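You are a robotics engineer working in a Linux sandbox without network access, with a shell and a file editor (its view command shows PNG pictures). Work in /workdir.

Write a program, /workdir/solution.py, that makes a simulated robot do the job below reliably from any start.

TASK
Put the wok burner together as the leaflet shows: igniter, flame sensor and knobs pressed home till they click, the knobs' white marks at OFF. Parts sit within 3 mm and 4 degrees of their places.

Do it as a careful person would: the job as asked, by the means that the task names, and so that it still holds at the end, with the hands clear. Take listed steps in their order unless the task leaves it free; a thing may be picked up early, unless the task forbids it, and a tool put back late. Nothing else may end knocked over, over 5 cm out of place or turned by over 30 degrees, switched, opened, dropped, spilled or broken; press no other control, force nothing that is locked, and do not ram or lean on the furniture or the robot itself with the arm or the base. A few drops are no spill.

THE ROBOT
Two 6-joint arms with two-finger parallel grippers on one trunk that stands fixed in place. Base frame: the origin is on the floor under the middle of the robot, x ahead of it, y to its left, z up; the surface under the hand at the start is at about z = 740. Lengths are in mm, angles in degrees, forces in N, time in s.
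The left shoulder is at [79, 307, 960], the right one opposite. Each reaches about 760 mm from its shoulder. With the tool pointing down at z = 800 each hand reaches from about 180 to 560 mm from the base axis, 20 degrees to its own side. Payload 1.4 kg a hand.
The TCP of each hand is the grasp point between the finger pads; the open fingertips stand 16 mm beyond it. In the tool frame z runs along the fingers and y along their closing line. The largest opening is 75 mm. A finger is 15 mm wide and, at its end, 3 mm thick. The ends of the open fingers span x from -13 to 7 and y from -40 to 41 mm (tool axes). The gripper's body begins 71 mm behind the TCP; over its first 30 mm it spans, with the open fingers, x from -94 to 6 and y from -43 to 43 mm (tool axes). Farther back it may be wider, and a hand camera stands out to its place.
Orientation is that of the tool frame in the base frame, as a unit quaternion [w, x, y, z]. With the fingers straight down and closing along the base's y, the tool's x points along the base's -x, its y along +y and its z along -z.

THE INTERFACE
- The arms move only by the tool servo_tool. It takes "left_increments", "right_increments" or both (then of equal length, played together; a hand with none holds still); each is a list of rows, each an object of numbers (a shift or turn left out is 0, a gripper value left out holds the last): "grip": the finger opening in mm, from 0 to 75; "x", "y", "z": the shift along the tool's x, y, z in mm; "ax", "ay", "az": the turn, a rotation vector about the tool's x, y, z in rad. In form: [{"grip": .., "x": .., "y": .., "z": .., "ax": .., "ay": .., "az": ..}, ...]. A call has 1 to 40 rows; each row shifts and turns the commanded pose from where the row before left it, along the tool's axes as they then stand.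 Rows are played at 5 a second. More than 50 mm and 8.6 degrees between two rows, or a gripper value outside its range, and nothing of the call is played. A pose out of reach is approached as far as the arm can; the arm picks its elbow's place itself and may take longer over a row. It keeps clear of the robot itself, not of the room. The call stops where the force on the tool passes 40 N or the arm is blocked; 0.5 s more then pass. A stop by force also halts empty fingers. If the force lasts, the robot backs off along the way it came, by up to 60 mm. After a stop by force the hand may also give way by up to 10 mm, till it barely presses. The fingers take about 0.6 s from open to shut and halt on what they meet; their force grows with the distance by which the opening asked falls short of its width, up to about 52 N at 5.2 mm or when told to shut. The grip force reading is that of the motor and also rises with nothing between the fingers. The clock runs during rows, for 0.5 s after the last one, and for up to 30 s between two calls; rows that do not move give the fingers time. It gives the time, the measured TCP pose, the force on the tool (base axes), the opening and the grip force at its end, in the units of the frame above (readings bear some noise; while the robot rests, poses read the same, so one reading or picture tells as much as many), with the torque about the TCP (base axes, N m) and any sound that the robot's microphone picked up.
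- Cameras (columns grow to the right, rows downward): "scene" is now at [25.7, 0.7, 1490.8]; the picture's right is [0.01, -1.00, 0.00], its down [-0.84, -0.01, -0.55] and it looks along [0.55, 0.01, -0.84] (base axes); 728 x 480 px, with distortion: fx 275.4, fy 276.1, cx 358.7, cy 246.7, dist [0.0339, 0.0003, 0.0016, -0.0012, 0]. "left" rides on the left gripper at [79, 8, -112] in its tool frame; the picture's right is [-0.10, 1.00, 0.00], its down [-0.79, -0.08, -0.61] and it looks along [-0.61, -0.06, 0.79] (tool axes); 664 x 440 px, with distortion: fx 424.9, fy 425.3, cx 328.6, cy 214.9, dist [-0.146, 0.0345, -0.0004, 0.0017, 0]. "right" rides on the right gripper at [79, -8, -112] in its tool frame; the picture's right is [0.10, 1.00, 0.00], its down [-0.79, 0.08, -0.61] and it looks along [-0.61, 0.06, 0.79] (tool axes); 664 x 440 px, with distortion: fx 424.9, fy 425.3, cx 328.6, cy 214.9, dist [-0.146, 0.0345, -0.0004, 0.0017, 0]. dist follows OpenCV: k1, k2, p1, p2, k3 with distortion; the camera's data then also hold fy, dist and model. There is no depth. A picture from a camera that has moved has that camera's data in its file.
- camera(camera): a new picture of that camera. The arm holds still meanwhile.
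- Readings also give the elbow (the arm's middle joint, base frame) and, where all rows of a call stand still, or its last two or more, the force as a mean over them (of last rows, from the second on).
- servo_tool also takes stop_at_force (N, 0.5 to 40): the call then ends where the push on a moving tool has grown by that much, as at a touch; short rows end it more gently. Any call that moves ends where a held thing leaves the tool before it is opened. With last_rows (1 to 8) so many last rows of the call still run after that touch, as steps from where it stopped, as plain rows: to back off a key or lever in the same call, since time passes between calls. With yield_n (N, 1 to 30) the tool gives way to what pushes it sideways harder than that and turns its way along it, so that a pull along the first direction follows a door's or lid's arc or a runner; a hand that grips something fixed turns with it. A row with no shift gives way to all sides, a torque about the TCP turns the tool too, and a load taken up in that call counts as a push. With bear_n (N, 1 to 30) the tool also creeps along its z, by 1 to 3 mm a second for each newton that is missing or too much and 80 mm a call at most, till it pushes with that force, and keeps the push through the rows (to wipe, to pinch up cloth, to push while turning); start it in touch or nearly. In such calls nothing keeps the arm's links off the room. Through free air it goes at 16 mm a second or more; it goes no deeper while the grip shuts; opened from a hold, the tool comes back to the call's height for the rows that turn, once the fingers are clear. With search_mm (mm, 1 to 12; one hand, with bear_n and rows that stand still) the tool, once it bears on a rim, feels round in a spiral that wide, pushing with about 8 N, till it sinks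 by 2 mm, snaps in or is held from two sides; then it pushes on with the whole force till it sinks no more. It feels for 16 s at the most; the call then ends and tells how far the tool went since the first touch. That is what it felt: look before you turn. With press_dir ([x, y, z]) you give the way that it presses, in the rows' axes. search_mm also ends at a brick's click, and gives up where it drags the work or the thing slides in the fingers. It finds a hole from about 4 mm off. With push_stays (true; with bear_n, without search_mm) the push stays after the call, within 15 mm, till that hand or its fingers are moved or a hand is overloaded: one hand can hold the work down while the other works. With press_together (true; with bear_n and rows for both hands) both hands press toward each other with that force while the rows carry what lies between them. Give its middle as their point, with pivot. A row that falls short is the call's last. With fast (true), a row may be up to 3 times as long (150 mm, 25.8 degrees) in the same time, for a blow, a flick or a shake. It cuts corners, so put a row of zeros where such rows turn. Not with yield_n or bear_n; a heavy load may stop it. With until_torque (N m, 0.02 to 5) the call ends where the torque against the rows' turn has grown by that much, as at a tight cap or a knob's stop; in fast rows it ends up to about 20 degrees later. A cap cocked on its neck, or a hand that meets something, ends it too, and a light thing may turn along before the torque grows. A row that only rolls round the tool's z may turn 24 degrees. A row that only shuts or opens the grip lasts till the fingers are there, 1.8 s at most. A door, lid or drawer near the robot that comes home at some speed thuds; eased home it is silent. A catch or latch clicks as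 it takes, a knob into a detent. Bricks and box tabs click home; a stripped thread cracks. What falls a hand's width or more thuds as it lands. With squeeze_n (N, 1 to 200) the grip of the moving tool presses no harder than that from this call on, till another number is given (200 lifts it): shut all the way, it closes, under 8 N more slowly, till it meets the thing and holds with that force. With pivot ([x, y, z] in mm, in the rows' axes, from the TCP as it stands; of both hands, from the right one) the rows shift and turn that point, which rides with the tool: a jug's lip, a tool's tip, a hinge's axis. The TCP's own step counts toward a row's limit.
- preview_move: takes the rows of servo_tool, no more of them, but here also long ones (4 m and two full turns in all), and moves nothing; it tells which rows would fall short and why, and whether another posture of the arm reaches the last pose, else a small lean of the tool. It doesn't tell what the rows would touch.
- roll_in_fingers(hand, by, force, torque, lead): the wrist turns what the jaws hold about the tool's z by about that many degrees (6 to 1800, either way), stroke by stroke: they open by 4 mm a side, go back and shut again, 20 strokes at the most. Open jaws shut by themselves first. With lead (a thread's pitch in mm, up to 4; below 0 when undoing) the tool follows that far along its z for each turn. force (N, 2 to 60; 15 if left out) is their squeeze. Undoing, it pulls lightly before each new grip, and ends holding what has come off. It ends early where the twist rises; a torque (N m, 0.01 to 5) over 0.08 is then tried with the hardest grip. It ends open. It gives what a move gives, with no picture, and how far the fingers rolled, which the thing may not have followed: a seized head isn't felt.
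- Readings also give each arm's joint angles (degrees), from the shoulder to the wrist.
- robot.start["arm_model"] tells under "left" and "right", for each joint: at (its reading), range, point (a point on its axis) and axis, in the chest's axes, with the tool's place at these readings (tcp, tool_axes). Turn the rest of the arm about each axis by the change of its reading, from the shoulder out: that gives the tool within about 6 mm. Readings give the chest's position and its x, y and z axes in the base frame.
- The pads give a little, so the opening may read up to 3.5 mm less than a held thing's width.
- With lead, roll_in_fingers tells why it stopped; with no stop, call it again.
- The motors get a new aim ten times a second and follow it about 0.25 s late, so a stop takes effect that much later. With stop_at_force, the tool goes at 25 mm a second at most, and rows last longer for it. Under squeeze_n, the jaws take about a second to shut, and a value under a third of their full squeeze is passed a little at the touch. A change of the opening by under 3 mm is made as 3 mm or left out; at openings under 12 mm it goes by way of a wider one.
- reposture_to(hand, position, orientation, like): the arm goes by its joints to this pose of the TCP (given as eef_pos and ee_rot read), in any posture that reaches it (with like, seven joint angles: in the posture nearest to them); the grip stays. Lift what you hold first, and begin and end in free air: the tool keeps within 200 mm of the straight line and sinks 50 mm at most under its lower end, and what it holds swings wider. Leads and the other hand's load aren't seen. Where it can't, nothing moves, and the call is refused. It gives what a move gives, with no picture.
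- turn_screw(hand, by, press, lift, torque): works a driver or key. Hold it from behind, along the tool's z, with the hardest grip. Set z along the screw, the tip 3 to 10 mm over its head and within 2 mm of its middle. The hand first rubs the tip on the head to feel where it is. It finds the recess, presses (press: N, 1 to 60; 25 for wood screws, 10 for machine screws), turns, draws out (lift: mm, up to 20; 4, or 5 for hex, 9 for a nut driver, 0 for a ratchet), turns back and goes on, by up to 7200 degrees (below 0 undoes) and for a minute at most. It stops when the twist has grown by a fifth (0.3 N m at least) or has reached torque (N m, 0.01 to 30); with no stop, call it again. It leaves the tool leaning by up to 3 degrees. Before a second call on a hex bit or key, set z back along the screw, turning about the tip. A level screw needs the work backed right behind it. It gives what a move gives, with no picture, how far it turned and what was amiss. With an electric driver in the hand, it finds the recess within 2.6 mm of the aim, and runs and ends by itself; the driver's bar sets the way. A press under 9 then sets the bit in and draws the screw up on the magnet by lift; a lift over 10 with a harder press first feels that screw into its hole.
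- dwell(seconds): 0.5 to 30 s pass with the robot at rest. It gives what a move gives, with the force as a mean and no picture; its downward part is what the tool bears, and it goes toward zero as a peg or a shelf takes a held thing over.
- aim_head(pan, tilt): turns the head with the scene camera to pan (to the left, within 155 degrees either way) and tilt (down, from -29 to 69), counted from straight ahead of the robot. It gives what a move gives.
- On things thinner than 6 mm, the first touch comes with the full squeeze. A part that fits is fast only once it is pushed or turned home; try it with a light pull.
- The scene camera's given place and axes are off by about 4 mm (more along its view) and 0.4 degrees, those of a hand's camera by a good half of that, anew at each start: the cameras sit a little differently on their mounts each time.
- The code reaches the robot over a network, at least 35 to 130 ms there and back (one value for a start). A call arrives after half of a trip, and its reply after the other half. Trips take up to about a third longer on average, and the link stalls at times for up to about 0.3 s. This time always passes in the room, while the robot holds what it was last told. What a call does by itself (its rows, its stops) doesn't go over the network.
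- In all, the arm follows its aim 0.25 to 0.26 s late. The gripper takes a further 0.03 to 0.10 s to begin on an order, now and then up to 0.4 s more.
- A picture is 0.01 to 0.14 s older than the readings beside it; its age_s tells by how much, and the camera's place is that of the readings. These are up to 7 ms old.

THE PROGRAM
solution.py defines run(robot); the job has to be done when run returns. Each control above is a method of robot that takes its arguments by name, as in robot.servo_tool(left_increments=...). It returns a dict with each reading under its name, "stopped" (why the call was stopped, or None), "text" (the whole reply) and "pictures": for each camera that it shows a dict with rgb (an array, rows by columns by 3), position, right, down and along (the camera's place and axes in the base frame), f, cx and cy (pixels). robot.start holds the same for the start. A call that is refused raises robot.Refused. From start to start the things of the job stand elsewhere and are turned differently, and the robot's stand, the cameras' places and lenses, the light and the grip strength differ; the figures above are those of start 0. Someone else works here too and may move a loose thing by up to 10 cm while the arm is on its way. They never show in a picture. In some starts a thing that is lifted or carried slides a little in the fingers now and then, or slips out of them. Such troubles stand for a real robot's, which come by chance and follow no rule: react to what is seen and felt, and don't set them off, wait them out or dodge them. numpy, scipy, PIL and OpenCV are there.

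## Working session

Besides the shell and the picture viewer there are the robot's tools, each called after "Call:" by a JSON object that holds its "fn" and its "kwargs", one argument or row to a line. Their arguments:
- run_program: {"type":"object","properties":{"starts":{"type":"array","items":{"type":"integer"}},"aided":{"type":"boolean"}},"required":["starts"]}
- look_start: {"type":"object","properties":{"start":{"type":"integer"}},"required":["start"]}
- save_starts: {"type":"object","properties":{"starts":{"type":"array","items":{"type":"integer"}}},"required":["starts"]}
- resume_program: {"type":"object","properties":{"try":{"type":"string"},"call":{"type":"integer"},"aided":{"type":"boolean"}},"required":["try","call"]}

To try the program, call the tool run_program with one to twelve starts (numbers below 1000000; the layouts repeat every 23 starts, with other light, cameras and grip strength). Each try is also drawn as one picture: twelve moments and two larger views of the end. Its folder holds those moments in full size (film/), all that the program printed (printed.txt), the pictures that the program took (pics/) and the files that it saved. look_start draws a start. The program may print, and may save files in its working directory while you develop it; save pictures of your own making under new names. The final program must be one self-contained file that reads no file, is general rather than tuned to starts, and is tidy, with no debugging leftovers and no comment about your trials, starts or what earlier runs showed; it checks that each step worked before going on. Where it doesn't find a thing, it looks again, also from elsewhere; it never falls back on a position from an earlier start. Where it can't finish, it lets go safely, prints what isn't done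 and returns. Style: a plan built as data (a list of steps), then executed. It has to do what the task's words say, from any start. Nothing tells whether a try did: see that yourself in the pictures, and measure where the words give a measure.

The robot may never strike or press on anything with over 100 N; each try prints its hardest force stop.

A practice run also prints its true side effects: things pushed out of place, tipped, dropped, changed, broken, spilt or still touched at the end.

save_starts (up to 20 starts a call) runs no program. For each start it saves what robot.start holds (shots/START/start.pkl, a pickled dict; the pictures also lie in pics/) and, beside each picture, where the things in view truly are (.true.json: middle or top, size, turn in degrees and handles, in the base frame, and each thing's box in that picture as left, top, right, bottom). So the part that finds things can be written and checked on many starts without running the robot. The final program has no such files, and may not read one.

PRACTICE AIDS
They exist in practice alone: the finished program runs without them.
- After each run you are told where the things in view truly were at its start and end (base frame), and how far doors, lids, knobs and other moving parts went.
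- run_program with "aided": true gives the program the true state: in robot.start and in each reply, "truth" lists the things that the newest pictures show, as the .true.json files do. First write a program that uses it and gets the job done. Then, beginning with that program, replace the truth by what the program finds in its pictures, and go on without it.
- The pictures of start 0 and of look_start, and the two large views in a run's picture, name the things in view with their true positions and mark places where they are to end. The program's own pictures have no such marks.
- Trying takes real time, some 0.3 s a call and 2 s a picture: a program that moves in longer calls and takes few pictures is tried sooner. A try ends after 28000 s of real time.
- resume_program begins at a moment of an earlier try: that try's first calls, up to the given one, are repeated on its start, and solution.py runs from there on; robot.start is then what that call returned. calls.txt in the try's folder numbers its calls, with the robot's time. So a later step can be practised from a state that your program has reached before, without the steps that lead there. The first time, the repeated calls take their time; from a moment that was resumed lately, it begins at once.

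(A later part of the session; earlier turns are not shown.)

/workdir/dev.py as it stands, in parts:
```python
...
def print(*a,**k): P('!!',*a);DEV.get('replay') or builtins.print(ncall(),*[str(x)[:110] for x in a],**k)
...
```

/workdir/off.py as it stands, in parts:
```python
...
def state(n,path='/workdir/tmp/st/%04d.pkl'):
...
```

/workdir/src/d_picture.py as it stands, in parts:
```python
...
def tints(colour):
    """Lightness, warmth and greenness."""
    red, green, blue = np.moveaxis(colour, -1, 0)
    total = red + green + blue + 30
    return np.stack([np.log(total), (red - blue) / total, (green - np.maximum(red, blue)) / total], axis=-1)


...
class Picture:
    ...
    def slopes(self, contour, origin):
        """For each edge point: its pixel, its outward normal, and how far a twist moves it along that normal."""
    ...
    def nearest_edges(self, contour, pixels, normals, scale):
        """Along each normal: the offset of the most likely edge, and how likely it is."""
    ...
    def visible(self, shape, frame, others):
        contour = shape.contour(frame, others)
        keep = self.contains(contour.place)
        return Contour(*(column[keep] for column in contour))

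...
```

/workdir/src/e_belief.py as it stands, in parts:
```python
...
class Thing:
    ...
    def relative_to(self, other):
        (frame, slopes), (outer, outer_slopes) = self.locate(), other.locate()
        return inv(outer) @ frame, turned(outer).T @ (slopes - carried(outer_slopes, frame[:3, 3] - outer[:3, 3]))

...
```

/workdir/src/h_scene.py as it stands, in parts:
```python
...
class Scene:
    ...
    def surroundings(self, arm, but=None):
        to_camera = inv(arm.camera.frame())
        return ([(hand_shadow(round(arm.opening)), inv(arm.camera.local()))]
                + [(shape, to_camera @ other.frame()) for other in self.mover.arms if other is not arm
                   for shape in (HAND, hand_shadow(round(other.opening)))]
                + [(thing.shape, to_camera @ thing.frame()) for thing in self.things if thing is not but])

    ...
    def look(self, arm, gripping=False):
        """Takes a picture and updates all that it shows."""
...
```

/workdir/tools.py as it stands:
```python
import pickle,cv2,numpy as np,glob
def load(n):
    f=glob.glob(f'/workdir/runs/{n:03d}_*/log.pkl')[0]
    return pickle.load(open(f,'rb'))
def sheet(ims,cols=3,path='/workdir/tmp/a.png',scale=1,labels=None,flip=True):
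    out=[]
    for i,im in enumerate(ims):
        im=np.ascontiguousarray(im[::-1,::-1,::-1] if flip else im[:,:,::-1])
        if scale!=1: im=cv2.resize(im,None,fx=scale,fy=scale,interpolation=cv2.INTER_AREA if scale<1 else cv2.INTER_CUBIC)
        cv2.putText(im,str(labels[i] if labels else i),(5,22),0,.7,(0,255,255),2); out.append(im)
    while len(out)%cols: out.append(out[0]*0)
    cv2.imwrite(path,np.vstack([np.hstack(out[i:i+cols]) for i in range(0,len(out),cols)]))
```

```bash
cd /workdir && cat src/i_planner.py src/j_hands.py src/k_job.py
```

```text
# ---------------------------------------------------------------- choosing arms and grips

# A site for a part: the thing that it lies on, its pose from there in the base's axes, and how deep the part sinks in.
Site = namedtuple("Site", "on local entry")
# A hop carries a part to a site: `hold` is the tool's pose on the part, `spin` the part's turn on the site.
Hop = namedtuple("Hop", "cost arm grip hold site spin is_last")
HOP_COST, GRIP_PLAY, BACK_OFF = 5.0, 16, 60


def backed(tool, way):
    return tool @ pose((0, 0, -way))


def awkwardness(arm, tool, lean):
    """Steep hands, straight wrists and bent elbows work best."""
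    joints = arm.chain.inverse(tool)
    if joints is None:
        return math.inf
    elbow, roll = np.degrees(joints[[2, 5]])
    return ((lean - 10) / 25) ** 2 + (roll / 70) ** 2 + (max(55 - elbow, 0) / 20) ** 2


class Planner:
    """Finds the easiest way for a part to its seat, by way of stops where it is taken anew."""

    def __init__(self, scene, part):
        self.scene, self.part = scene, part
        self.obstacles = [(thing.shape, thing.frame()) for thing in scene.things if thing is not part]

    def room(self, shape, frame, more=()):
        above_table = apply(frame, shape.points)[:, 2].min() - TABLE
        return min([above_table] + [clearance(shape, frame, *obstacle) for obstacle in [*self.obstacles, *more]])

    def crowding(self, arm, grip, tool, part_frame):
        """The cost of working near other things; infinite if the hand can't come and go there."""
        ways = [arm.nearest(backed(tool, way)) for way in (0, 20, BACK_OFF)]
        ends = [arm.chain.inverse(arm.reading_for(shifted(tool, rise * UP))) for rise in (0, self.part.kind.entry + 6)]
        if any(way is None for way in ways + ends):
            return math.inf
        part, fingers = [(self.part.shape, part_frame)], finger_bulk(grip.width + GRIP_PLAY)
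        room = min(self.room(HAND, way, part) for way in ways)
        if room < 1 or min(self.room(fingers, way, part) for way in ways) < 0.3:
            return math.inf
        return (max(20 - room, 0) / 9) ** 2

    def first_hop(self, stops, seat):
        """The first hop of the best route, with the cost of the whole route; None if there is no route."""
        kind, sites = self.part.kind, [None, *stops, seat]
        frames = [self.part.frame()] + [self.scene.site_frame(site) for site in sites[1:]]
        holds = [(arm, grip, lean, grip_pose(grip, turn, lean)) for arm in self.scene.mover.arms
                 for grip in kind.grips for turn in grip.turns for lean in range(-15, 60, 5)]
        spins = [pose(yaw=turn) for turn in (ANY_TURN if kind.is_round else [0])]
        costs = np.array([[[awkwardness(arm, frame @ spin @ hold, lean) for spin in spins]
                           for arm, _, lean, hold in holds] for frame in frames])
        costs += np.array([1.0 * bool(site and not site.entry) for site in sites])[:, None, None]
        if kind.clicks:
            costs[-1] += np.array([(lean / 14) ** 2 for _, _, lean, _ in holds])[:, None]
        checked = set()
        while True:
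            best = costs.min(2)
            hops = best[:, None] + best[None] + HOP_COST
            totals, previous = shortest_path(hops.min(2), indices=0, return_predecessors=True)
            if math.isinf(totals[-1]):
                return None
            node, choices = len(sites) - 1, []
            while node:
                k = hops[previous[node], node].argmin()
                choices += [(end, k, costs[end, k].argmin()) for end in (node, previous[node])]
                node = previous[node]
            if checked.issuperset(choices):
                break
            for node, k, spin in set(choices) - checked:
                arm, grip, _, hold = holds[k]
                costs[node, k, spin] += self.crowding(arm, grip, frames[node] @ spins[spin] @ hold, frames[node])
            checked.update(choices)
        (node, k, put), (_, _, taken) = choices[-2:]
        arm, grip, _, hold = holds[k]
        return Hop(totals[-1], arm, grip, spins[taken] @ hold, sites[node], spins[put] @ inv(spins[taken]),
                   node == len(sites) - 1)


# ---------------------------------------------------------------- handling

SLIDING_FORCES, RUBBING_FORCE, PRESS_FORCES = (9.0, 24.0), 3.5, (8, 14, 20, 26, 32)
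DIP = math.radians(4)


class Hands:
    """Takes, puts and presses things."""

    def __init__(self, scene):
        self.scene, self.mover = scene, scene.mover

    def reach_round(self, arm, thing, hold, grip):
        """Brings the open fingers to where they hold the thing, looking on the way."""
        self.mover.grip(arm, grip.width + GRIP_PLAY)
        self.mover.travel(arm, backed(thing.frame() @ hold, BACK_OFF))
        for way, tolerance in ((20, 2.0), (0, 0.8)):
            self.scene.look(arm)
            if (thing.score or 0) < SEEN:
                self.scene.things.remove(thing)
                raise Failed("it is not where it was")
            tool = backed(thing.frame() @ hold, way)
            self.mover.steer(arm, tool if arm.nearest(tool) is None else arm.nearest(tool), tolerance)

    def pinch(self, arm, grip):
        self.mover.grip(arm, 0)
        if not grip.width - 4.5 < arm.opening < grip.width + 2:
            raise Failed("the fingers did not close on it squarely")

    def take(self, part, hop):
        """Grips the part; gives the hop that would put it back."""
        arm, scene = hop.arm, self.scene
        self.mover.make_way_for(arm)
        self.reach_round(arm, part, hop.hold, hop.grip)
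        self.pinch(arm, hop.grip)
        if part.shape is part.kind.stored:
            holder = Thing(scene.belief, Shape(part.shape.solids[-1:]))
            holder.put(part, np.eye(4), np.zeros(6))
            holder.attach(scene.belief)
            scene.things.append(holder)
            part.shape = part.kind.shape
        part.loosen(sigmas((0.7, 0.7, 0.2), (0.7, 0.7, 2 * (not part.is_round))))
        scene.look(arm, gripping=True)
        carrier = min([scene.base, *scene.trays], key=lambda thing: np.linalg.norm(gap(thing.frame(), part.frame())[:3]))
        origin = Site(carrier, self.misplacement(part, Site(carrier, np.eye(4), 0)), part.kind.entry)
        part.attach(arm)
        arm.load = part
        return hop._replace(site=origin, spin=np.eye(4), is_last=False)

    def misplacement(self, part, site):
        """The part's pose from the site."""
        return inv(self.scene.site_frame(site)) @ part.frame()

    def check_load(self, arm):
        if arm.opening < 4:
            raise Failed("it has slipped out of the fingers")
        self.scene.look(arm)

    def tool_over(self, part, hop, height):
        return shifted(self.scene.site_frame(hop.site) @ hop.spin, height * UP) @ inv(part.local())

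    def hover(self, part, hop):
        """Steers the held part to just above where it enters the site."""
        for rise, tolerance in ((9, 1.5), (3, 0.7)):
            self.check_load(hop.arm)
            self.mover.steer(hop.arm, self.tool_over(part, hop, hop.site.entry + rise), tolerance)

    def corners(self, part, hop):
        """The corners of a square foot, each with the hop that dips it into the slot first; the easiest first."""
        planner = Planner(self.scene, part)

        def effort(dipped):
            tool = self.tool_over(part, dipped, hop.site.entry)
            return awkwardness(hop.arm, hop.arm.reading_for(tool), 10) - min(planner.room(HAND, tool), 20) / 5

        corners = [np.array([x, y, 0]) for x in (-1, 1) for y in (-1, 1)]
        dips = [hop._replace(spin=pose(1.5 * UP - corner * (4, 2.5, 0), rot(DIP * np.cross(UP, corner)))) for corner in corners]
        return sorted(zip(corners, dips), key=lambda pair: effort(pair[1]))

    def is_down(self, part, site):
        """Whether the part is as deep in the site as it goes without force."""
        off = self.misplacement(part, site)[:3, 3]
        return off[2] < (5.5 if part.kind.clicks and site.entry else 2.5) and math.hypot(*off[:2]) < 4

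    def sink(self, part, hop, corner):
        """Lowers the held part into the site. On the rim it is rubbed towards the dipped corner, or else the middle."""
        arm, axes = hop.arm, self.scene.site_frame(hop.site)[:3, :3]
        rim = shifted(arm.aim, (hop.site.entry - 2 - self.misplacement(part, hop.site)[2, 3]) * UP)
        bottom = nudged(arm.aim, gap(arm.frame(), self.tool_over(part, hop, -2)))
        if corner is None:
            self.mover.glide(arm, bottom, 3)
            self.check_load(arm)
            if self.is_down(part, hop.site):
                return
            ways = [unit(self.misplacement(part, hop.site)[:3, 3] * (-1, -1, 0))]
        else:
            ways = [corner * (0, 1, 0), corner * (1, 0.3, 0)]
        for way in [0 * UP] + ways:
            self.mover.glide(arm, arm.leaning(rim, RUBBING_FORCE * axes @ way - UP), 4)
        self.mover.glide(arm, bottom, 4)
        if not self.is_down(part, hop.site):
            self.mover.play({arm: [arm.leaning(bottom, 1.5 * heading(turn) - 3 * UP) for turn in range(0, 400, 40)] + [bottom]})
        self.check_load(arm)

    def press(self, part, hop):
        """Presses harder and harder till the part clicks."""
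        arm = hop.arm
        tool = arm.reading_for(self.tool_over(part, hop, -1))
        for force in PRESS_FORCES:
            if not part.has_clicked:
                self.mover.glide(arm, arm.leaning(tool, -force * UP), 8)
        self.mover.relax(arm)

    def put(self, part, hop):
        """Carries the held part to the site and sets it in."""
        arm = hop.arm
        if not self.is_down(part, hop.site):
            self.mover.glide(arm, shifted(arm.aim, (part.kind.entry + 10) * UP), 5)
            self.mover.travel(arm, self.tool_over(part, hop, hop.site.entry + 30))
            entries = self.corners(part, hop)[:2] if part.kind is SUPPORT and hop.site.entry else [(None, hop)] * 2
            for corner, approach in 2 * entries:
                self.hover(part, approach)
                above = arm.aim
                self.sink(part, hop, corner)
                if self.is_down(part, hop.site):
                    break
                self.mover.glide(arm, shifted(above, 10 * UP), 5)
            else:
                raise Failed("it does not go in")
        if part.kind.clicks and hop.is_last:
            self.press(part, hop)

    def release(self, arm, grip):
        """Lets go of what the hand holds, and backs away from it."""
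        part, arm.load = arm.load, None
        if part and arm.opening < 4:
            part.attach(self.scene.belief)
            self.scene.things.remove(part)
            return
        self.mover.relax(arm)
        if part:
            part.attach(self.scene.base)
            part.loosen(sigmas(1.0, (1.5, 1.5, 1.5 * (not part.is_round))))
        self.mover.grip(arm, grip.width + GRIP_PLAY)
        self.mover.glide(arm, arm.in_reach(backed(arm.reading, 20)), 6)
        self.mover.glide(arm, arm.in_reach(backed(arm.aim, BACK_OFF - 20)), 15)
        self.scene.look(arm)

    def drag_base(self, goal):
        """Slides the base in both hands, which lift a little and match their force to its friction."""
        base, arms = self.scene.base, self.mover.arms
        start = base.frame()
        holds, way = [inv(start) @ arm.frame() for arm in arms], gap(start, goal)[:3]
        length, forces = np.linalg.norm(way), [SLIDING_FORCES[0] * unit(way) for _ in arms]

        def felt():
            hands, held = np.array([arm.frame()[:3, 3] for arm in arms]), np.array([hold[:3, 3] for hold in holds])
            turn = rot(UP * angle_about(UP, held[1] - held[0], hands[1] - hands[0]))
            return pose((*(hands.mean(0) - turn @ held.mean(0))[:2], TABLE), turn)

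        try:
            for _ in range(8 + int(length / 15)):
                done = gap(start, felt())[:3] @ unit(way)
                if done > length + 2:
                    break
                tools = [between(start, goal)(min(done + 22, length + 7) / length) @ hold for hold in holds]
                aims = [arm.in_reach(arm.leaning(arm.reading_for(tool), force + 0.3 * np.linalg.norm(force) * UP))
                        for arm, tool, force in zip(arms, tools, forces)]
                self.mover.play({arm: [between(arm.aim, aim)(k / 8) for k in range(1, 9)] for arm, aim in zip(arms, aims)})
                forces = [force + 0.12 * gap(arm.frame(), tool)[:3] * [1, 1, 0] for arm, tool, force in zip(arms, tools, forces)]
                forces = [unit(force) * min(np.linalg.norm(force), SLIDING_FORCES[1]) for force in forces]
        finally:
            self.mover.play({arm: [between(arm.aim, arm.reading)(k / 10) for k in range(1, 11)] for arm in arms})
            base.put(self.scene.belief, felt(), sigmas((5, 5, 0.3), (0.2, 0.2, 2)))
        for arm in arms:
            self.scene.look(arm, gripping=True)

    def slide_base(self, goal):
        """Takes the base by its two near slots, one in each hand, and slides it to the goal."""
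        base, used = self.scene.base, []
        slots = sorted(sorted(SLOTS, key=lambda slot: (goal @ slot)[0, 3])[:2], key=lambda slot: -(goal @ slot)[1, 3])
        try:
            for arm, slot in zip(self.mover.arms, slots):
                used.append(arm)
                self.reach_round(arm, base, slot @ grip_pose(SLOT_GRIP, 180, 45), SLOT_GRIP)
                self.pinch(arm, SLOT_GRIP)
            for _ in range(2):
                if np.linalg.norm(gap(base.frame(), goal)[:3]) > 10:
                    self.drag_base(goal)
        finally:
            for arm in used:
                self.mover.grip(arm, SLOT_GRIP.width + GRIP_PLAY)
            for arm in used:
                self.release(arm, SLOT_GRIP)

    def carry(self, part, hop):
        """Makes one hop. A part that can't go there is put back."""
        try:
            back = self.take(part, hop)
            try:
                self.put(part, hop)
            except Failed:
                if hop.arm.opening > 4 and not part.has_clicked:
                    self.put(part, back)
                raise
        finally:
            self.release(hop.arm, hop.grip)


# ---------------------------------------------------------------- the job

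# A step is tried so many times; one that tidies up is done even when an earlier one has failed.
Step = namedtuple("Step", "name action arguments tries tidies", defaults=((), 3, False))


class Job:
    def __init__(self, robot):
        self.scene = Scene(robot)
        self.mover, self.hands = self.scene.mover, Hands(self.scene)
        self.free_seats, self.fitted, self.base_home = list(SEATS), [], None

    def survey(self):
        self.scene.survey()
        self.base_home = self.scene.base.frame()

    def move_base(self, goal):
        scene = self.scene
        if scene.base not in scene.things:
            scene.find_large(scene.base, scene.base.frame()[:2, 3])
        for _ in range(3):
            off = gap(scene.base.frame(), goal)
            if math.hypot(*off[:2]) < 15 and abs(off[5]) < 0.1:
                return
            self.clear_hands()
            self.hands.slide_base(goal)
        raise Failed("the base does not come along")

    def draw_base_near(self):
        """The burner is out of reach where it stands, so the base is drawn in between the trays."""
        x, y = np.mean([tray.frame()[:2, 3] for tray in self.scene.trays], axis=0)
        self.move_base(pose((x - 60, y, TABLE), yaw=90 * round(yaw_of(self.base_home) / 90)))

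    def put_base_back(self):
        if self.base_home is not None:
            self.move_base(self.base_home)

    def site_of(self, seat):
        on = next((part for part, _ in self.fitted if part.kind is seat.on), self.scene.base)
        return Site(on, seat.local, seat.kind.entry)

    def is_seated(self, part, site):
        off = self.hands.misplacement(part, site)
        is_home = part.has_clicked if part.kind.clicks else self.hands.is_down(part, site) and tilt_of(off) < 3.5
        return is_home and (part.kind is not KNOB or abs(yaw_of(off)) < 3.5)

    def choose(self, seat, parts):
        """The part that is easiest to bring to the seat, and its first hop."""
        kind, site = seat.kind, self.site_of(seat)
        stops = [self.site_of(other) for other in self.free_seats if other.kind is kind is SUPPORT and other is not seat]
        stops += [Site(self.scene.base, local, 0) for local in BETWEEN_SPINDLES if not kind.is_round]
        stops += [site] * kind.clicks
        options = [(part, Planner(self.scene, part).first_hop(stops, site)) for part in self.scene.find(parts)]
        options = [(part, hop) for part, hop in options if hop]
        if not options:
            raise Failed("it is out of reach")
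        return min(options, key=lambda option: option[1].cost)

    def fit(self, kind):
        """Brings a part of this kind to the farthest of its free seats."""
        seat = max((seat for seat in self.free_seats if seat.kind is kind),
                   key=lambda seat: self.scene.site_frame(self.site_of(seat))[:2, 3] @ [2, 1])
        parts = [part for part in self.scene.parts if part.kind is kind and all(part is not done for done, _ in self.fitted)]
        for _ in range(4):
            part, hop = self.choose(seat, parts)
            self.hands.carry(part, hop)
            site = self.site_of(seat)
            if self.is_seated(part, site):
                part.put(self.scene.base, inv(self.scene.base.frame()) @ self.scene.site_frame(site),
                         sigmas((0.7, 0.7, 0.2), (0.2, 0.2, 2 * (not part.is_round))))
                self.fitted.append((part, seat))
                self.free_seats = [other for other in self.free_seats if other is not seat]
                return
            parts = [part] if part in self.scene.things else parts
        raise Failed("it does not come to sit in its place")

    def clear_hands(self):
        for arm in self.mover.arms:
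            self.mover.park(arm)


def build_plan(job):
    return [Step("find the base and the parts", job.survey),
            Step("draw the base near", job.draw_base_near),
            *(Step(f"fit the {seat.kind.name}", job.fit, (seat.kind,), tries=5) for seat in SEATS),
            Step("put the base back", job.put_base_back, tidies=True),
            Step("clear the hands", job.clear_hands, tidies=True)]


def execute(step):
    for _ in range(step.tries):
        try:
            step.action(*step.arguments)
            return True
        except Failed as trouble:
            print(f"Trying to {step.name}: {trouble}.")
    return False


def run(robot):
    not_done = []
    for step in build_plan(Job(robot)):
        if (not_done and not step.tidies) or not execute(step):
            not_done.append(step.name)
    print("Not done: " + ", ".join(not_done) if not_done else "The burner is put together.")
```

```bash
cd /workdir && cat src/zz_rec.py dev.py mk.sh mkres.py rp.py ov.py ev.py off.py xlib.py ed.py; nproc; free -g | head -2
```

```text
class Rec:
    """dev: records every call"""
    def __init__(s,robot):
        s.r=robot;s.start=robot.start;s.Refused=robot.Refused;s.log=[];s.t=0
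    def __getattr__(s,name):
        def f(**kw):
            d=getattr(s.r,name)(**kw);e=dict(d);s.t=d.get('time_s',s.t)
            if e.get('pictures'):
                e['pictures']={k:dict(v,rgb=cv2.imencode('.png',np.asarray(v['rgb']))[1]) for k,v in e['pictures'].items()}
            s.log.append((name,kw,e));return d
        return f
    def save(s):
        import pickle
        pickle.dump((dict(s.start),s.log),open('rec.pkl','wb'))

# ======== dev wrappers
import time, traceback
np.set_printoptions(suppress=True,linewidth=200,precision=1)
DEV={}
def nm(t): return t.kind.name[:3]+t.kind.name[-2:] if t.kind else 'base' if t.shape is BASE else 'tray' if t.shape is TRAY else 'hold'
def off_txt(f): return '%s tilt %.1f yaw %.1f'%(f[:3,3].round(1),tilt_of(f),yaw_of(f))
def wrapm(cls,name,after=None,before=None):
    o=getattr(cls,name)
    def f(s,*a,**k):
        if before: before(s,*a,**k)
        r=o(s,*a,**k)
        if after: after(s,r,*a,**k)
        return r
    setattr(cls,name,f)
import builtins
def P(*a):
    if 'f' not in DEV: DEV['f']=sys.stdout if DEV.get('replay') else open('log.txt','w')
    builtins.print('%3d %4.0f'%(ncall(),DEV['rec'].t),*a,flush=True,file=DEV['f'])
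def print(*a,**k): P('!!',*a);DEV.get('replay') or builtins.print(ncall(),*[str(x)[:110] for x in a],**k)
def tr():
    t=[t for t in DEV['rec'].log[-1][2].get('truth') or [] if 'base' not in t['name'] and 'tray' not in t['name']]
    if not t or 'part' not in DEV: return ''
    t=min(t,key=lambda t:np.linalg.norm(np.array(t['centre'])-apply(DEV['part'].frame(),DEV['part'].shape.middle)))
    return 'TRUE %s y%d t%d'%(np.array(t['centre'],int),t['yaw'],t['tilt'])
def _look(s,r,arm,gripping=False):
    if DEV.get("on_look"): DEV["on_look"](s,arm,r)
    if "QUIET" in globals(): return
    P('   look',arm.side[0],'f%.2f'%(arm.fingers.score or 0),' '.join('%s%.2f'%(nm(t),t.score) for t in s.things if t.score is not None))
wrapm(Scene,'look',_look)
wrapm(Scene,'search',lambda s,r,pic,arm,things,*a:P('   found',[(nm(t),t.frame()[:3,3].round().tolist(),round(float(t.score),2)) for t in things if t in s.things]))
wrapm(Mover,'steer',lambda s,r,arm,tool,tol=0:P('   steer err',gap(arm.frame(),tool)*[1,1,1,57,57,57],'lag',gap(arm.reading,arm.aim)[:3]))
wrapm(Hands,'take',before=lambda s,p,h:P('TAKE',nm(p),p.frame()[:3,3].round(),h.arm.side,'w',h.grip.width,'lean %.0f'%(180-tilt_of(h.hold)),'last' if h.is_last else 'stop',h.site.local[:3,3].round(),'cost %.0f'%h.cost),
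      after=lambda s,r,p,h:P('  held: opening %.1f'%h.arm.opening,'vs plan',off_txt(h.hold@p.local())))
wrapm(Hands,'check_load',lambda s,r,arm:P('   load',arm.load.local()[:3,3],'open %.1f'%arm.opening,'off',off_txt(s.misplacement(arm.load,DEV['hop'].site))))
wrapm(Hands,'put',before=lambda s,p,h:DEV.update(hop=h,part=p),after=lambda s,r,p,h:P('  put ->',r,off_txt(s.misplacement(p,h.site))))
wrapm(Hands,'sink',before=lambda s,p,h,c:P('  sink',c))
wrapm(Hands,'release',lambda s,r,arm,g:DEV.get('part') and P('  released',off_txt(s.misplacement(DEV['part'],DEV['hop'].site)),tr()))
wrapm(Hands,'slide_base',before=lambda s,g:(DEV.pop('part',0),P('SLIDE',off_txt(s.scene.base.frame()),'to',off_txt(g))),after=lambda s,r,g:P('  slid',off_txt(s.scene.base.frame())))
def _send(s,r,rows,aims=None):
    d=DEV['rec'].log[-1][2]
    if d.get('heard'): P('   HEARD',d['heard'])
    f=sys._getframe(3).f_code.co_name,sys._getframe(4).f_code.co_name
    if 'drag_base' in f+(sys._getframe(2).f_code.co_name,): P('    drag',*[(arm.reading[:3,3].round(),np.array(d[arm.side+'_wrist_force'])) for arm in rows],[(t['centre'],t['yaw'],t['tilt']) for t in d.get('truth') or [] if 'base' in t['name']])
    if {'sink','press'}&set(f) and 'steer' not in f and 'travel' not in f:
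        for arm in rows: P('    ',f[1] if f[0]=='glide' else f[0],arm.side[0],'lag',gap(arm.reading,arm.aim)[:3],'F',np.array(d[arm.side+'_wrist_force']),'off' if arm.load else '',off_txt(DEV['job'].hands.misplacement(arm.load,DEV['hop'].site)) if arm.load else arm.reading[:3,3],tr())
import sys
wrapm(Mover,'send',_send)
wrapm(Hands,'drag_base',lambda s,r,g:P('  dragged',off_txt(s.scene.base.frame())))
wrapm(Job,'__init__',lambda s,r,robot:DEV.update(job=s))
import pickle,io,base64,zlib
def dumps(obj):
    G=globals();ids={}
    for n,v in list(G.items()):
        if isinstance(v,type) and n[0].isupper() and v.__module__==Job.__module__: ids[id(v)]=(n,)
        if n.isupper() and isinstance(v,(Shape,Kind,Grip)): ids[id(v)]=(n,)
        if n.isupper() and isinstance(v,Kind):
            ids[id(v.shape)]=(n,'shape')
            if v.stored: ids[id(v.stored)]=(n,'stored')
    for k,s in enumerate(SEATS): ids[id(s)]=('SEATS',k)
    ids[id(DEV['rec'])]=('robot',)
    class Pk(pickle.Pickler):
        def persistent_id(s,o): return ids.get(id(o))
    f=io.BytesIO();Pk(f).dump(obj);return zlib.compress(f.getvalue())
def loads(b):
    G=globals()
    class U(pickle.Unpickler):
        def persistent_load(s,p):
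            if p[0]=='robot': return DEV['rec']
            return G[p[0]] if len(p)==1 else G[p[0]][p[1]] if isinstance(p[1],int) else getattr(G[p[0]],p[1])
    return U(io.BytesIO(zlib.decompress(b))).load()
def ncall(): return len(DEV['rec'].log)+DEV.get('call0',0)
def keep(job,*a):
    open(DEV.get('dir','.')+'/job_%04d.pkl'%ncall(),'wb').write(dumps((job,ncall())))
wrapm(Job,'fit',before=keep);wrapm(Job,'put_base_back',before=keep)
_run=run
def run(robot):
    rec=DEV['rec']=robot if DEV.get('replay') else Rec(robot)
    try: _run(rec)
    except Exception: traceback.print_exc(file=sys.stdout)
    if not DEV.get('replay') and 'truth' in rec.start: rec.camera(camera='scene')
    P('END',[nm(p) for p,_ in DEV['job'].fitted])
    if not DEV.get('replay'): rec.save()
cat src/[a-y]_*.py src/zz_rec.py dev.py > solution.py; python -m pyflakes solution.py 2>/dev/null | head; python -c "exec(open('solution.py').read())"
# python mkres.py JOB.pkl [exp.py]: dev solution that goes on from a saved job (use resume_program at that call)
import sys,base64,os
os.system('cat src/[a-y]_*.py src/zz_rec.py dev.py > solution.py')
with open('solution.py','a') as f:
    f.write('STATE=%r\n'%base64.b64encode(open(sys.argv[1],'rb').read()))
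    f.write('''
def experiment(job):
    global Job,build_plan
    plan=build_plan(job);first=2+len(job.fitted)
    build_plan=lambda _:plan[first:];Job=type('Job',(),{'__init__':lambda s,r:None,'__module__':job.__class__.__module__})
    class Same(job.__class__):
        def __new__(c,r): return job
    Job=job.__class__;new,init=Job.__new__,Job.__init__
    Job.__new__=staticmethod(lambda c,*a:job if a else object.__new__(c));Job.__init__=lambda s,r:None
    _run0(DEV['rec'])
_run0=_run
def _run(rec):
    job,DEV['call0']=loads(base64.b64decode(STATE));DEV['job']=job
    for a in job.mover.arms:
        if not hasattr(a,'swivel'): a.swivel=0;a.slack=np.zeros(6)
    experiment(job)
''')
    if len(sys.argv)>2: f.write(open(sys.argv[2]).read())
os.system('python -m pyflakes solution.py 2>/dev/null | grep -v redefin | head')
# exact replay: python rp.py RUN [START] [UPTO] -> tmp/ov/CALL.png overlays, tmp/st/CALL.pkl states (before each look); NEW=1 uses current solution.py
import sys,glob,os,pickle,shutil,io
import off
from off import Replay
run_,start=int(sys.argv[1]),(int(sys.argv[2]) if len(sys.argv)>2 and sys.argv[2]!='-' else None)
upto=int(sys.argv[3]) if len(sys.argv)>3 else 10**9
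d=glob.glob(f'/workdir/runs/{run_:03d}_start{"*" if start is None else start}*')[0]
src=open('/workdir/solution.py' if os.environ.get('NEW') else d+'/solution.py').read()
exec(compile(src,'sol','exec'))
for p in ('tmp/ov','tmp/st'): shutil.rmtree(p,ignore_errors=True);os.makedirs(p)
class Rp(Replay):
    t=0
    def __init__(s,*a):
        super().__init__(*a);s.full=s.log;s.log=[];s.Refused=KeyError
    def __getattr__(s,name):
        def f(**kw):
            n,k,e=s.full[len(s.log)]
            if ncall()>=upto: sys.stdout.flush();os._exit(0)
            assert n==name,(n,name,len(s.log))
            s.log.append((n,k,e));s.last=off.unpack(e);s.t=e.get('time_s',s.t);return s.last
        return f
r=Rp(run_,start);DEV['replay']=True;DEV['dir']='tmp/st'
def before(s,arm,gripping=False):
    open(f'tmp/st/{ncall()+1:04d}.pkl','wb').write(dumps((s,arm,gripping,r.full[len(r.log)][2])))
wrapm(Scene,'look',before=before)
def on_look(s,arm,pic):
    cv2.imwrite(f'tmp/ov/{ncall():04d}.png',off.overlay(s,arm,pic,2)[:,:,::-1])
DEV['on_look']=on_look
run(r)
# python ov.py COLS SCALE [crop x0,y0,x1,y1] calls...
import sys,cv2,numpy as np
from tools import sheet
cols,scale=int(sys.argv[1]),float(sys.argv[2]);a=sys.argv[3:];crop=None
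if ',' in a[0]: crop=list(map(int,a.pop(0).split(',')))
ims=[cv2.imread(f'/workdir/tmp/ov/{int(n):04d}.png')[:,:,::-1] for n in a]
if crop: ims=[i[crop[1]:crop[3],crop[0]:crop[2]] for i in ims]
sheet(ims,cols,flip=False,scale=scale,labels=a)
# python ev.py RUN [START]: jumps of things that no hand holds (moved, dropped), from the truth
import off,sys,glob,numpy as np,pickle
for f in sorted(glob.glob('/workdir/runs/%03d_start%s/rec.pkl'%(int(sys.argv[1]),sys.argv[2] if len(sys.argv)>2 else '*'))):
    s,log=pickle.load(open(f,'rb'))[:2];print(f.split('/')[-2],len(log));known={};prev=None
    for i,(n,k,e) in enumerate(log,1):
        if 'left_eef_pos' not in e: continue
        for sd in ('left','right'):
            shut=any('grip' in r for r in k.get(sd+'_increments',[]))
            if prev and not shut and abs(prev[sd+'_opening']-e[sd+'_opening'])>2.5: print('  ',i,sd,'opening',prev[sd+'_opening'],'->',e[sd+'_opening'],e.get('heard'))
        if e.get('heard') and 'snap' not in str(e['heard']): print('  ',i,'heard',e['heard'])
        if e.get('stopped'): print('  ',i,e['stopped'][:150])
        prev=e
        for t in e.get('truth') or []:
            c=np.array(t['centre']);held=any(np.linalg.norm(c-e[sd+'_eef_pos'])<(150 if 'base' in t['name'] else 65) and e[sd+'_grasp_force']>5 for sd in ('left','right'))
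            old=known.setdefault(t['name'],[]);d=min([np.linalg.norm(c-o) for o in old],default=0)
            many={'pan support':4,'gas knob':2,'burner parts tray':2}.get(t['name'],1)
            if d>6 and not held and len(old)>=many: print('  ',i,t['name'],'now',t['centre'],'yaw',t['yaw'],'tilt',t['tilt'],'jump %.0f'%d)
            if d>3 or not old: old.append(c)
# offline helpers
import pickle,glob,time,sys,os
for f in sorted(glob.glob('/workdir/src/[a-y]_*.py')): exec(compile(open(f).read(),f,'exec'))
from tools import sheet
np.set_printoptions(suppress=True,linewidth=200,precision=2)
def rec(run,start=None):
    f=glob.glob(f'/workdir/runs/{run:03d}_start{"*" if start is None else start}*/rec.pkl')[0]
    return pickle.load(open(f,'rb'))
def unpack(e):
    e=dict(e)
    if e.get('pictures'): e['pictures']={k:dict(v,rgb=cv2.imdecode(v['rgb'],1)) for k,v in e['pictures'].items()}
    return e
class Replay:
    def __init__(s,run,start=None): s.start,s.log=rec(run,start)[:2];s.i=0;s.truth={}
    def __getattr__(s,name):
        def f(**kw):
            n,k,e=s.log[s.i];s.i+=1
            assert n==name,(n,name,s.i)
            for t in e.get('truth') or []: s.truth[(t['name'],tuple(t['centre']))]=t
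            s.last=unpack(e);return s.last
        return f
def overlay(scene,arm,pic,scale=1.5):
    im=cv2.resize((255*(pic.rgb/255.)**.7).astype(np.uint8),None,fx=scale,fy=scale,interpolation=cv2.INTER_CUBIC);txt=[]
    for t in scene.things+([arm.fingers] if arm.fingers.shape and not arm.load else []):
        fr=t.relative_to(arm.camera)[0];c=pic.visible(t.shape,fr,[] if t is arm.fingers else scene.surroundings(arm,t))
        if not len(c.place): continue
        P=pic.project(c.place)
        for p,o in zip(P,c.is_outline):
            u,v=((p+.5)*scale-.5).round().astype(int); im[v:v+2,u:u+2]=(255,0,0) if o else (0,200,255)
        txt.append((P.mean(0)*scale,'-' if t.score is None else '%.2f'%t.score))
    im=np.ascontiguousarray(im[::-1,::-1])
    for p,t in txt: cv2.putText(im,t,(int(im.shape[1]-p[0]),int(im.shape[0]-p[1])),0,.5,(255,255,0),1)
    return im
def stored(kind): return kind.stored or kind.shape

def state(n,path='/workdir/tmp/st/%04d.pkl'):
    import zlib,io
    G=globals()
    class U(pickle.Unpickler):
        def persistent_load(s,p):
            if p[0]=='robot': return None
            return G[p[0]] if len(p)==1 else G[p[0]][p[1]] if isinstance(p[1],int) else getattr(G[p[0]],p[1])
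    o=U(io.BytesIO(zlib.decompress(open(path%n,'rb').read()))).load()
    if len(o)==2: return o[0]
    sc,arm,gr,e=o
    class One:
        def camera(s,camera): return unpack(e)
    sc.robot=One();return sc,arm,gr
def say(job,tag,arm):
    d=DEV['rec'].log[-1][2]
    P('  ',tag,'F',np.array(d.get(arm.side+'_wrist_force',[0])),off_txt(job.hands.misplacement(DEV['part'],DEV['hop'].site)),tr())
QUIET=True
def edit(p,*pairs):
    p='/workdir/'+p;s=open(p).read()
    for a,b in pairs:
        if isinstance(a,tuple):
            i=s.index(a[0]);j=s.index(a[1],i) if a[1] else len(s);s=s[:i]+b+s[j:]
        else:
            assert s.count(a)==1,(p,a,s.count(a));s=s.replace(a,b)
    open(p,'w').write(s)
2
               total        used        free      shared  buff/cache   available
Mem:               3           0           2           0           0           3
```

```bash
cd /workdir && for s in 50 55 66; do echo == $s; grep -n -E "found|!!|TAKE ign" runs/021_start$s/log.txt | cut -c1-330 | head -22; done
```

```text
== 50
2:  4    7    found [('tray', [487.0, 366.0, 740.0], 0.88)]
4:  8   15    found [('tray', [490.0, -230.0, 740.0], 0.95)]
6: 10   21    found [('base', [621.0, 65.0, 740.0], 0.84)]
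8: 12   29    found [('igner', [392.0, -187.0, 744.0], 0.92), ('flaor', [393.0, -288.0, 744.0], 0.94), ('panrt', [464.0, -331.0, 744.0], 0.84)]
10: 14   42    found [('panrt', [456.0, -214.0, 744.0], 0.96), ('panrt', [531.0, -213.0, 744.0], 0.95), ('panrt', [533.0, -334.0, 744.0], 0.9)]
12: 16   55    found []
14: 19   69    found [('innap', [384.0, 436.0, 744.0], 0.97)]
16: 21   80    found [('burdy', [576.0, 299.0, 744.0], 0.98), ('outng', [498.0, 421.0, 744.0], 0.76)]
18: 23   91    found [('innwn', [603.0, 440.0, 744.0], 0.97)]
46: 67  172 TAKE igner [ 383. -194.  744.] right w 12 lean 20 last [-72.  30.  70.] cost 8
51: 79  194 !! Trying to fit the igniter: it is not where it was.
53: 82  199    found []
55: 84  206    found [('igner', [384.0, -193.0, 744.0], 0.86)]
56: 84  206 TAKE igner [ 384. -193.  744.] right w 12 lean 20 last [-72.  30.  70.] cost 8
61: 94  226 !! Trying to fit the igniter: it is not where it was.
63: 97  231    found []
65: 99  238    found [('igner', [384.0, -193.0, 744.0], 0.84)]
66: 99  238 TAKE igner [ 384. -193.  744.] right w 12 lean 20 last [-72.  30.  70.] cost 8
71:110  257 !! Trying to fit the igniter: it is not where it was.
73:113  262    found []
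75:115  270    found [('igner', [384.0, -193.0, 744.0], 0.86)]
76:115  270 TAKE igner [ 384. -193.  744.] right w 12 lean 20 last [-72.  30.  70.] cost 8
== 55
2:  4    9    found [('tray', [491.0, 353.0, 740.0], 0.91)]
4:  8   17    found [('tray', [488.0, -242.0, 740.0], 0.94)]
6: 10   23    found [('base', [629.0, 57.0, 740.0], 0.83)]
8: 12   31    found [('igner', [401.0, -188.0, 744.0], 0.89), ('flaor', [401.0, -289.0, 744.0], 0.94), ('panrt', [472.0, -333.0, 744.0], 0.81)]
10: 14   44    found [('panrt', [468.0, -213.0, 744.0], 0.98), ('panrt', [543.0, -212.0, 744.0], 0.95), ('panrt', [546.0, -333.0, 744.0], 0.94)]
12: 16   58    found []
14: 19   74    found [('outwn', [425.0, 306.0, 744.0], 0.98), ('innap', [370.0, 435.0, 744.0], 0.98)]
16: 21   84    found [('burdy', [578.0, 332.0, 744.0], 0.98), ('outng', [478.0, 441.0, 744.0], 0.94), ('innwn', [585.0, 471.0, 744.0], 0.93)]
18: 23   95    found []
45: 71  179 TAKE igner [ 396. -188.  744.] left w 12 lean 25 last [-72.  30.  70.] cost 11
50: 86  205 !! Trying to fit the igniter: it is not where it was.
52: 91  220    found []
54: 93  228    found []
56: 95  236    found [('igner', [396.0, -190.0, 744.0], 0.88)]
57: 95  236 TAKE igner [ 396. -190.  744.] right w 12 lean 30 last [-72.  30.  70.] cost 11
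62:107  257 !! Trying to fit the igniter: it is not where it was.
64:110  262    found []
66:112  270    found [('igner', [396.0, -190.0, 744.0], 0.84)]
67:112  270 TAKE igner [ 396. -190.  744.] right w 12 lean 30 last [-72.  30.  70.] cost 11
72:123  291 !! Trying to fit the igniter: it is not where it was.
74:126  296    found []
76:128  304    found []
== 66
2:  4    7    found [('tray', [475.0, 463.0, 740.0], 0.83)]
4:  8   16    found [('tray', [492.0, -162.0, 740.0], 0.87)]
6: 10   22    found [('base', [599.0, 155.0, 740.0], 0.86)]
8: 12   31    found [('igner', [388.0, -90.0, 744.0], 0.84), ('flaor', [388.0, -191.0, 744.0], 0.94), ('panrt', [459.0, -236.0, 744.0], 0.85)]
10: 14   44    found [('panrt', [455.0, -116.0, 744.0], 0.98), ('panrt', [530.0, -115.0, 744.0], 0.96), ('panrt', [531.0, -236.0, 744.0], 0.92)]
12: 16   57    found []
14: 19   71    found [('outwn', [414.0, 396.0, 744.0], 0.99), ('innap', [380.0, 533.0, 744.0], 0.98)]
16: 21   82    found [('burdy', [572.0, 395.0, 744.0], 0.94), ('outng', [494.0, 519.0, 744.0], 0.86)]
18: 23   92    found []
44: 72  177 TAKE igner [389. -94. 744.] left w 12 lean 10 last [-72.  30.  70.] cost 6
49: 83  201 !! Trying to fit the igniter: it is not where it was.
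51: 87  215    found []
53: 89  222    found [('igner', [389.0, -94.0, 744.0], 0.76)]
54: 89  222 TAKE igner [389. -94. 744.] left w 12 lean 10 last [-72.  30.  70.] cost 6
59:101  251 !! Trying to fit the igniter: it is not where it was.
61:104  264    found []
63:106  272    found [('igner', [389.0, -94.0, 744.0], 0.75)]
64:106  272 TAKE igner [389. -94. 744.] left w 12 lean 10 last [-72.  30.  70.] cost 6
69:118  301 !! Trying to fit the igniter: it is not where it was.
71:121  314    found []
73:123  321    found [('igner', [389.0, -94.0, 744.0], 0.77)]
74:123  321 TAKE igner [389. -94. 744.] left w 12 lean 10 last [-72.  30.  70.] cost 6
```

```bash
cd /workdir && sed -n 44,62p runs/021_start50/log.txt | cut -c1-200; time python rp.py 21 50 95 > tmp/rp.txt; ls tmp/ov | tail -8
```

```text
 67  172    look r f0.91 tray0.32 tray0.89 base0.86 panrt0.91 innap0.05 outng0.09 innwn0.69
 67  172   slid [428.8  48.3 740.1] tilt 0.2 yaw 179.1
 67  172 TAKE igner [ 383. -194.  744.] right w 12 lean 20 last [-72.  30.  70.] cost 8
 71  184    look r f0.75 tray0.79 base0.85 flaor0.81 igner0.83 panrt0.96 panrt0.94 panrt0.63 panrt0.92
 73  188    steer err [ 0.6  0.5 -0.2  0.  -0.2  0.1] lag [ 1.8  0.1 -1.1]
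 74  188    look r f0.81 tray0.78 base0.60 flaor0.89 igner0.42 panrt0.91
 79  194    look r f0.69 tray0.72 base0.87 flaor0.86 panrt0.94 panrt0.94 panrt0.67 panrt0.93 outng0.13
 79  194 !! Trying to fit the igniter: it is not where it was.
 82  199    look r f0.95 tray0.83 base0.78 flaor0.85 panrt0.83 panrt0.79 panrt0.86
 82  199    found []
 84  206    look r f0.96 tray0.95 base0.81 flaor0.85 panrt0.95 panrt0.91
 84  206    found [('igner', [384.0, -193.0, 744.0], 0.86)]
 84  206 TAKE igner [ 384. -193.  744.] right w 12 lean 20 last [-72.  30.  70.] cost 8
 87  217    look r f0.72 tray0.70 base0.86 flaor0.86 panrt0.94 panrt0.94 panrt0.67 panrt0.89 igner0.91
 88  220    steer err [ 1.2  0.4  1.1 -0.2 -0.2 -0.2] lag [ 2.4  0.  -1. ]
 89  220    look r f0.79 tray0.64 base0.66 flaor0.91 panrt0.90 igner0.44
 94  226    look r f0.67 tray0.66 base0.85 flaor0.84 panrt0.94 panrt0.95 panrt0.62 panrt0.91 outng0.05
 94  226 !! Trying to fit the igniter: it is not where it was.
 97  231    look r f0.94 tray0.83 base0.79 flaor0.89 panrt0.84 panrt0.86 panrt0.86
0071.png
0074.png
0079.png
0082.png
0084.png
0087.png
0089.png
0094.png
real	1m1.634s
user	1m3.715s
sys	0m4.229s
```

```bash
cd /workdir && python ov.py 2 0.6 71 74 87 89
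```

```text
(no output)
```

View /workdir/tmp/a.png

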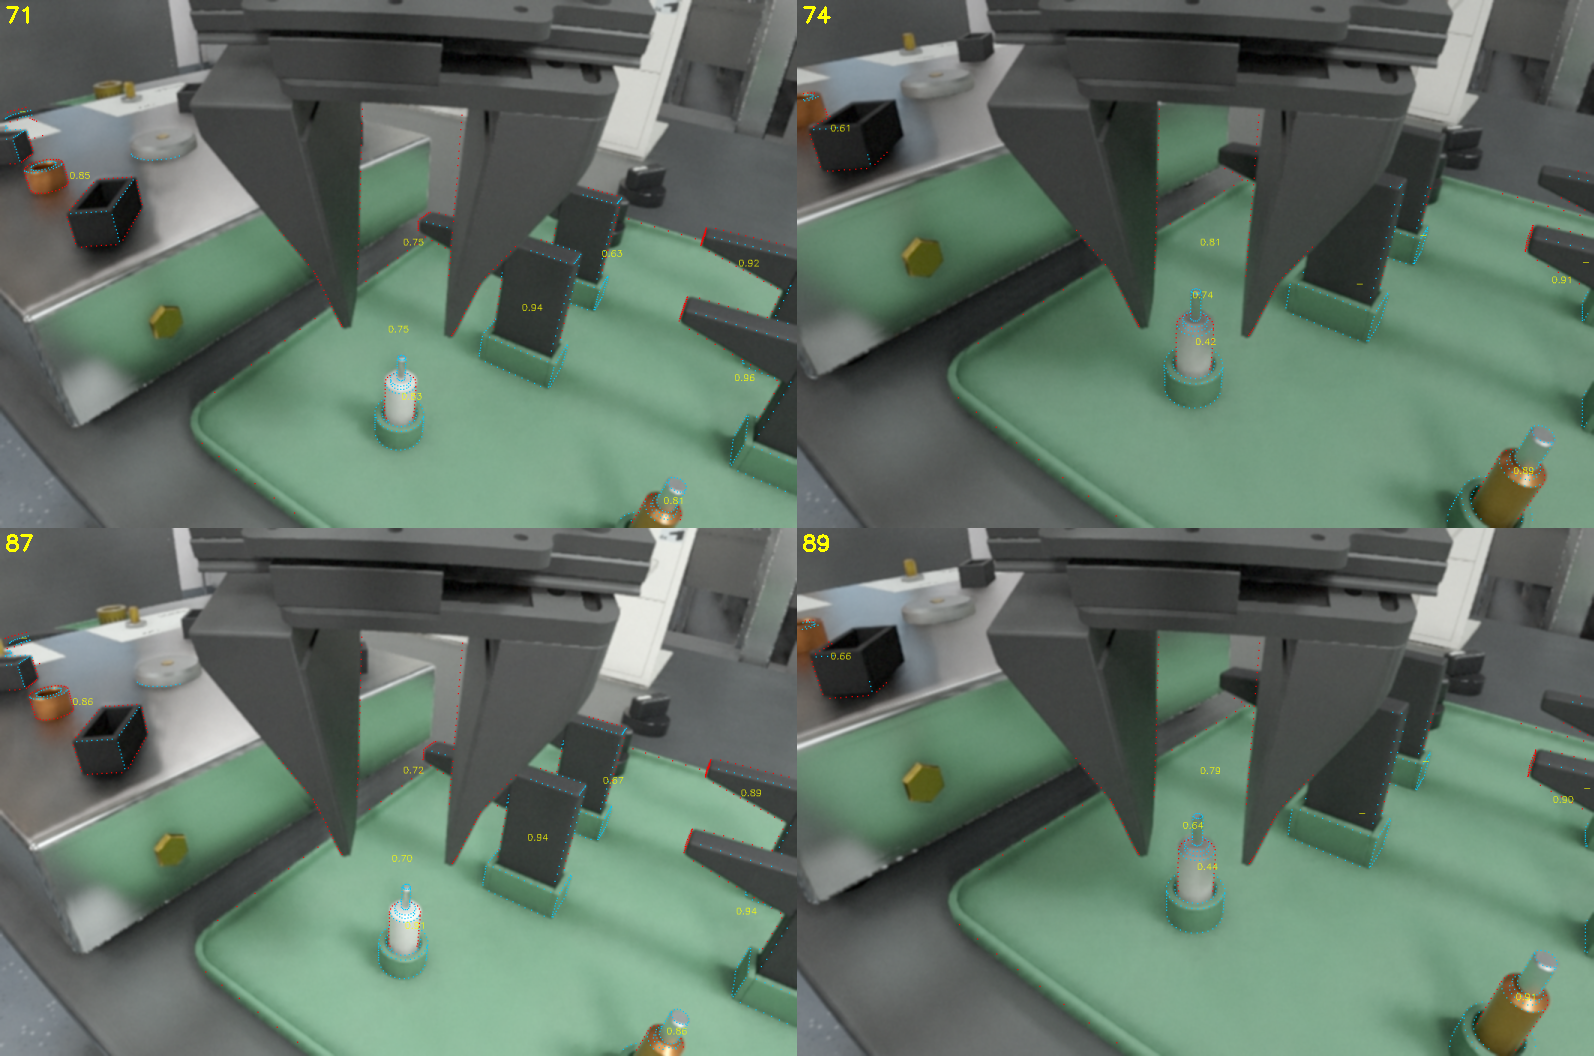

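```bash
cd /workdir && cat > t7.py <<'E'
import off
from off import *
for n in map(int,sys.argv[1:]):
    sc,arm,gr=off.state(n);pic=sc.look(arm,gr)
    t=sc.parts[0];fr=t.relative_to(arm.camera)[0];c=pic.visible(t.shape,fr,sc.surroundings(arm,t))
    px,nr,_=pic.slopes(c,fr[:3,3]);k=c.is_outline
    g=lambda d:pic.rgb[(px[k]+d*nr[k]).round().astype(int)[:,1],(px[k]+d*nr[k]).round().astype(int)[:,0]]
    o,w=pic.nearest_edges(c,px,nr,1.3)
    print(n,t.score,k.sum())
    for a,b,ww,oo in list(zip(g(-2),g(2),w[k],o[k]))[::3]: print(a.round(),b.round(),(tints(a)-tints(b)).round(2),round(ww,2),round(oo,1))
E
python t7.py 74
```

```text
74 0.4217710312052382 31
[77. 79. 72.] [77. 89. 76.] [-0.06  0.02 -0.04] 0.01 3.3
[82. 83. 77.] [83. 97. 84.] [-0.08  0.02 -0.04] 0.14 2.0
[81. 88. 78.] [ 71. 107.  83.] [-0.05  0.05 -0.06] 0.21 0.0
[86. 92. 85.] [ 79. 111.  88.] [-0.05  0.03 -0.06] 0.08 1.4
[86. 97. 85.] [27. 48. 32.] [ 0.78  0.03 -0.08] 0.97 -0.0
[125. 137. 125.] [39. 64. 45.] [ 0.85  0.04 -0.08] 0.98 -0.1
[100. 120. 103.] [ 81. 120.  93.] [ 0.08  0.03 -0.03] 0.17 -0.7
[ 85. 109.  88.] [ 80. 120.  93.] [-0.03  0.03 -0.02] 0.1 -0.7
[ 94. 107.  95.] [36. 62. 42.] [ 0.64  0.03 -0.08] 0.95 0.1
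[ 89. 105.  92.] [ 69. 106.  81.] [ 0.1   0.03 -0.05] 0.37 0.1
[81. 95. 81.] [ 70. 106.  82.] [-0.    0.04 -0.04] 0.09 -2.3
```

```bash
cd /workdir && show(){ awk -v a=$2 -v b=$3 '{n=$1+0; if(n>=a && n<=b) print}' runs/021_start$1/log.txt | grep -v -E "   look|found \[\]" | cut -c1-210; }; echo 60; show 60 425 460
```

```text
60
425  708      sink l lag [-2.4  6.9 -6.1] F [ 2.5 -1.4  0.5] off [-12.6  -8.4  17.4] tilt 3.0 yaw -0.4 TRUE [513  -8 862] y-47 t5
426  709      sink l lag [22.6 -3.5 -7.4] F [-1.2  1.   1.4] off [ -8.2 -10.7  18.5] tilt 1.9 yaw -0.8 TRUE [513  -5 862] y-47 t4
427  712      sink l lag [20.3 -4.  -7.3] F [-2.8  1.2  0.5] off [-6.7 -8.5 18.5] tilt 2.2 yaw -0.5 TRUE [515  -5 861] y-46 t4
428  712    load [ 0.9 -0.  62. ] open 11.8 off [-7.5 -7.6 15.9] tilt 2.3 yaw -0.4
430  716    load [ 0.7 -0.1 61.8] open 11.8 off [-24.9  -2.9  28.6] tilt 5.5 yaw -0.2
434  724    load [ 1.8 -0.1 62.3] open 11.8 off [-23.7 -15.   54.4] tilt 9.6 yaw 0.1
436  728    steer err [ 0.5  0.4  1.3 -0.1 -0.1  0.4] lag [ 26.4 -12.5  -0.3]
437  728    load [ 1.7 -0.1 62.4] open 11.8 off [-4.1  2.2 24.1] tilt 5.9 yaw -0.1
438  730    steer err [-0.2  0.3 -0.2  0.   0.3 -0. ] lag [ 26.1 -12.2  -0.5]
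438  730   sink [ 1 -1  0]
439  731      sink l lag [ 25.6 -13.1  -1.7] F [ 3.7 -2.8 -1.6] off [-7.5  2.1 12.1] tilt 5.7 yaw 0.2 TRUE [323  78 856] y-63 t6
440  733      sink l lag [ 24.5 -14.2  -1.2] F [-1.1  0.3 -1.2] off [-12.3 -16.7   8. ] tilt 5.2 yaw -0.7 TRUE [306  74 853] y-64 t6
441  736      sink l lag [ 27.3 -14.8   2.6] F [-0.5  0.5 -2.3] off [15.9 -1.4 18.4] tilt 3.5 yaw -0.9 TRUE [329  57 861] y-64 t3
442  740      sink l lag [ 24.4 -12.7  -3.4] F [ 0.2 -0.4  0.1] off [0.7 1.4 0.7] tilt 0.6 yaw 0.7 TRUE [327  73 843] y-63 t0
443  740    load [ 1.8 -0.  62.3] open 11.8 off [1.1 2.1 0.5] tilt 0.3 yaw 0.6
443  740   put -> None [1.1 2.1 0.5] tilt 0.3 yaw 0.6
446  745    HEARD thud
448  747   released [-24.6 -11.    0.9] tilt 2.7 yaw 0.5 TRUE [477 118 831] y-75 t0
448  747 !! Trying to fit the pan support: the hand is held up.
448  747 TAKE panrt [311.  82. 812.] left w 12 lean 25 last [ 74. 104.  70.] cost 7
456  757   released [-24.6 -11.    0.9] tilt 2.7 yaw 0.5 TRUE [477 118 831] y-75 t0
456  757 !! Trying to fit the pan support: it is not where it was.
456  757 TAKE panrt [ 473. -324.  744.] right w 12 lean 10 stop [   0. -110.   70.] cost 16
```

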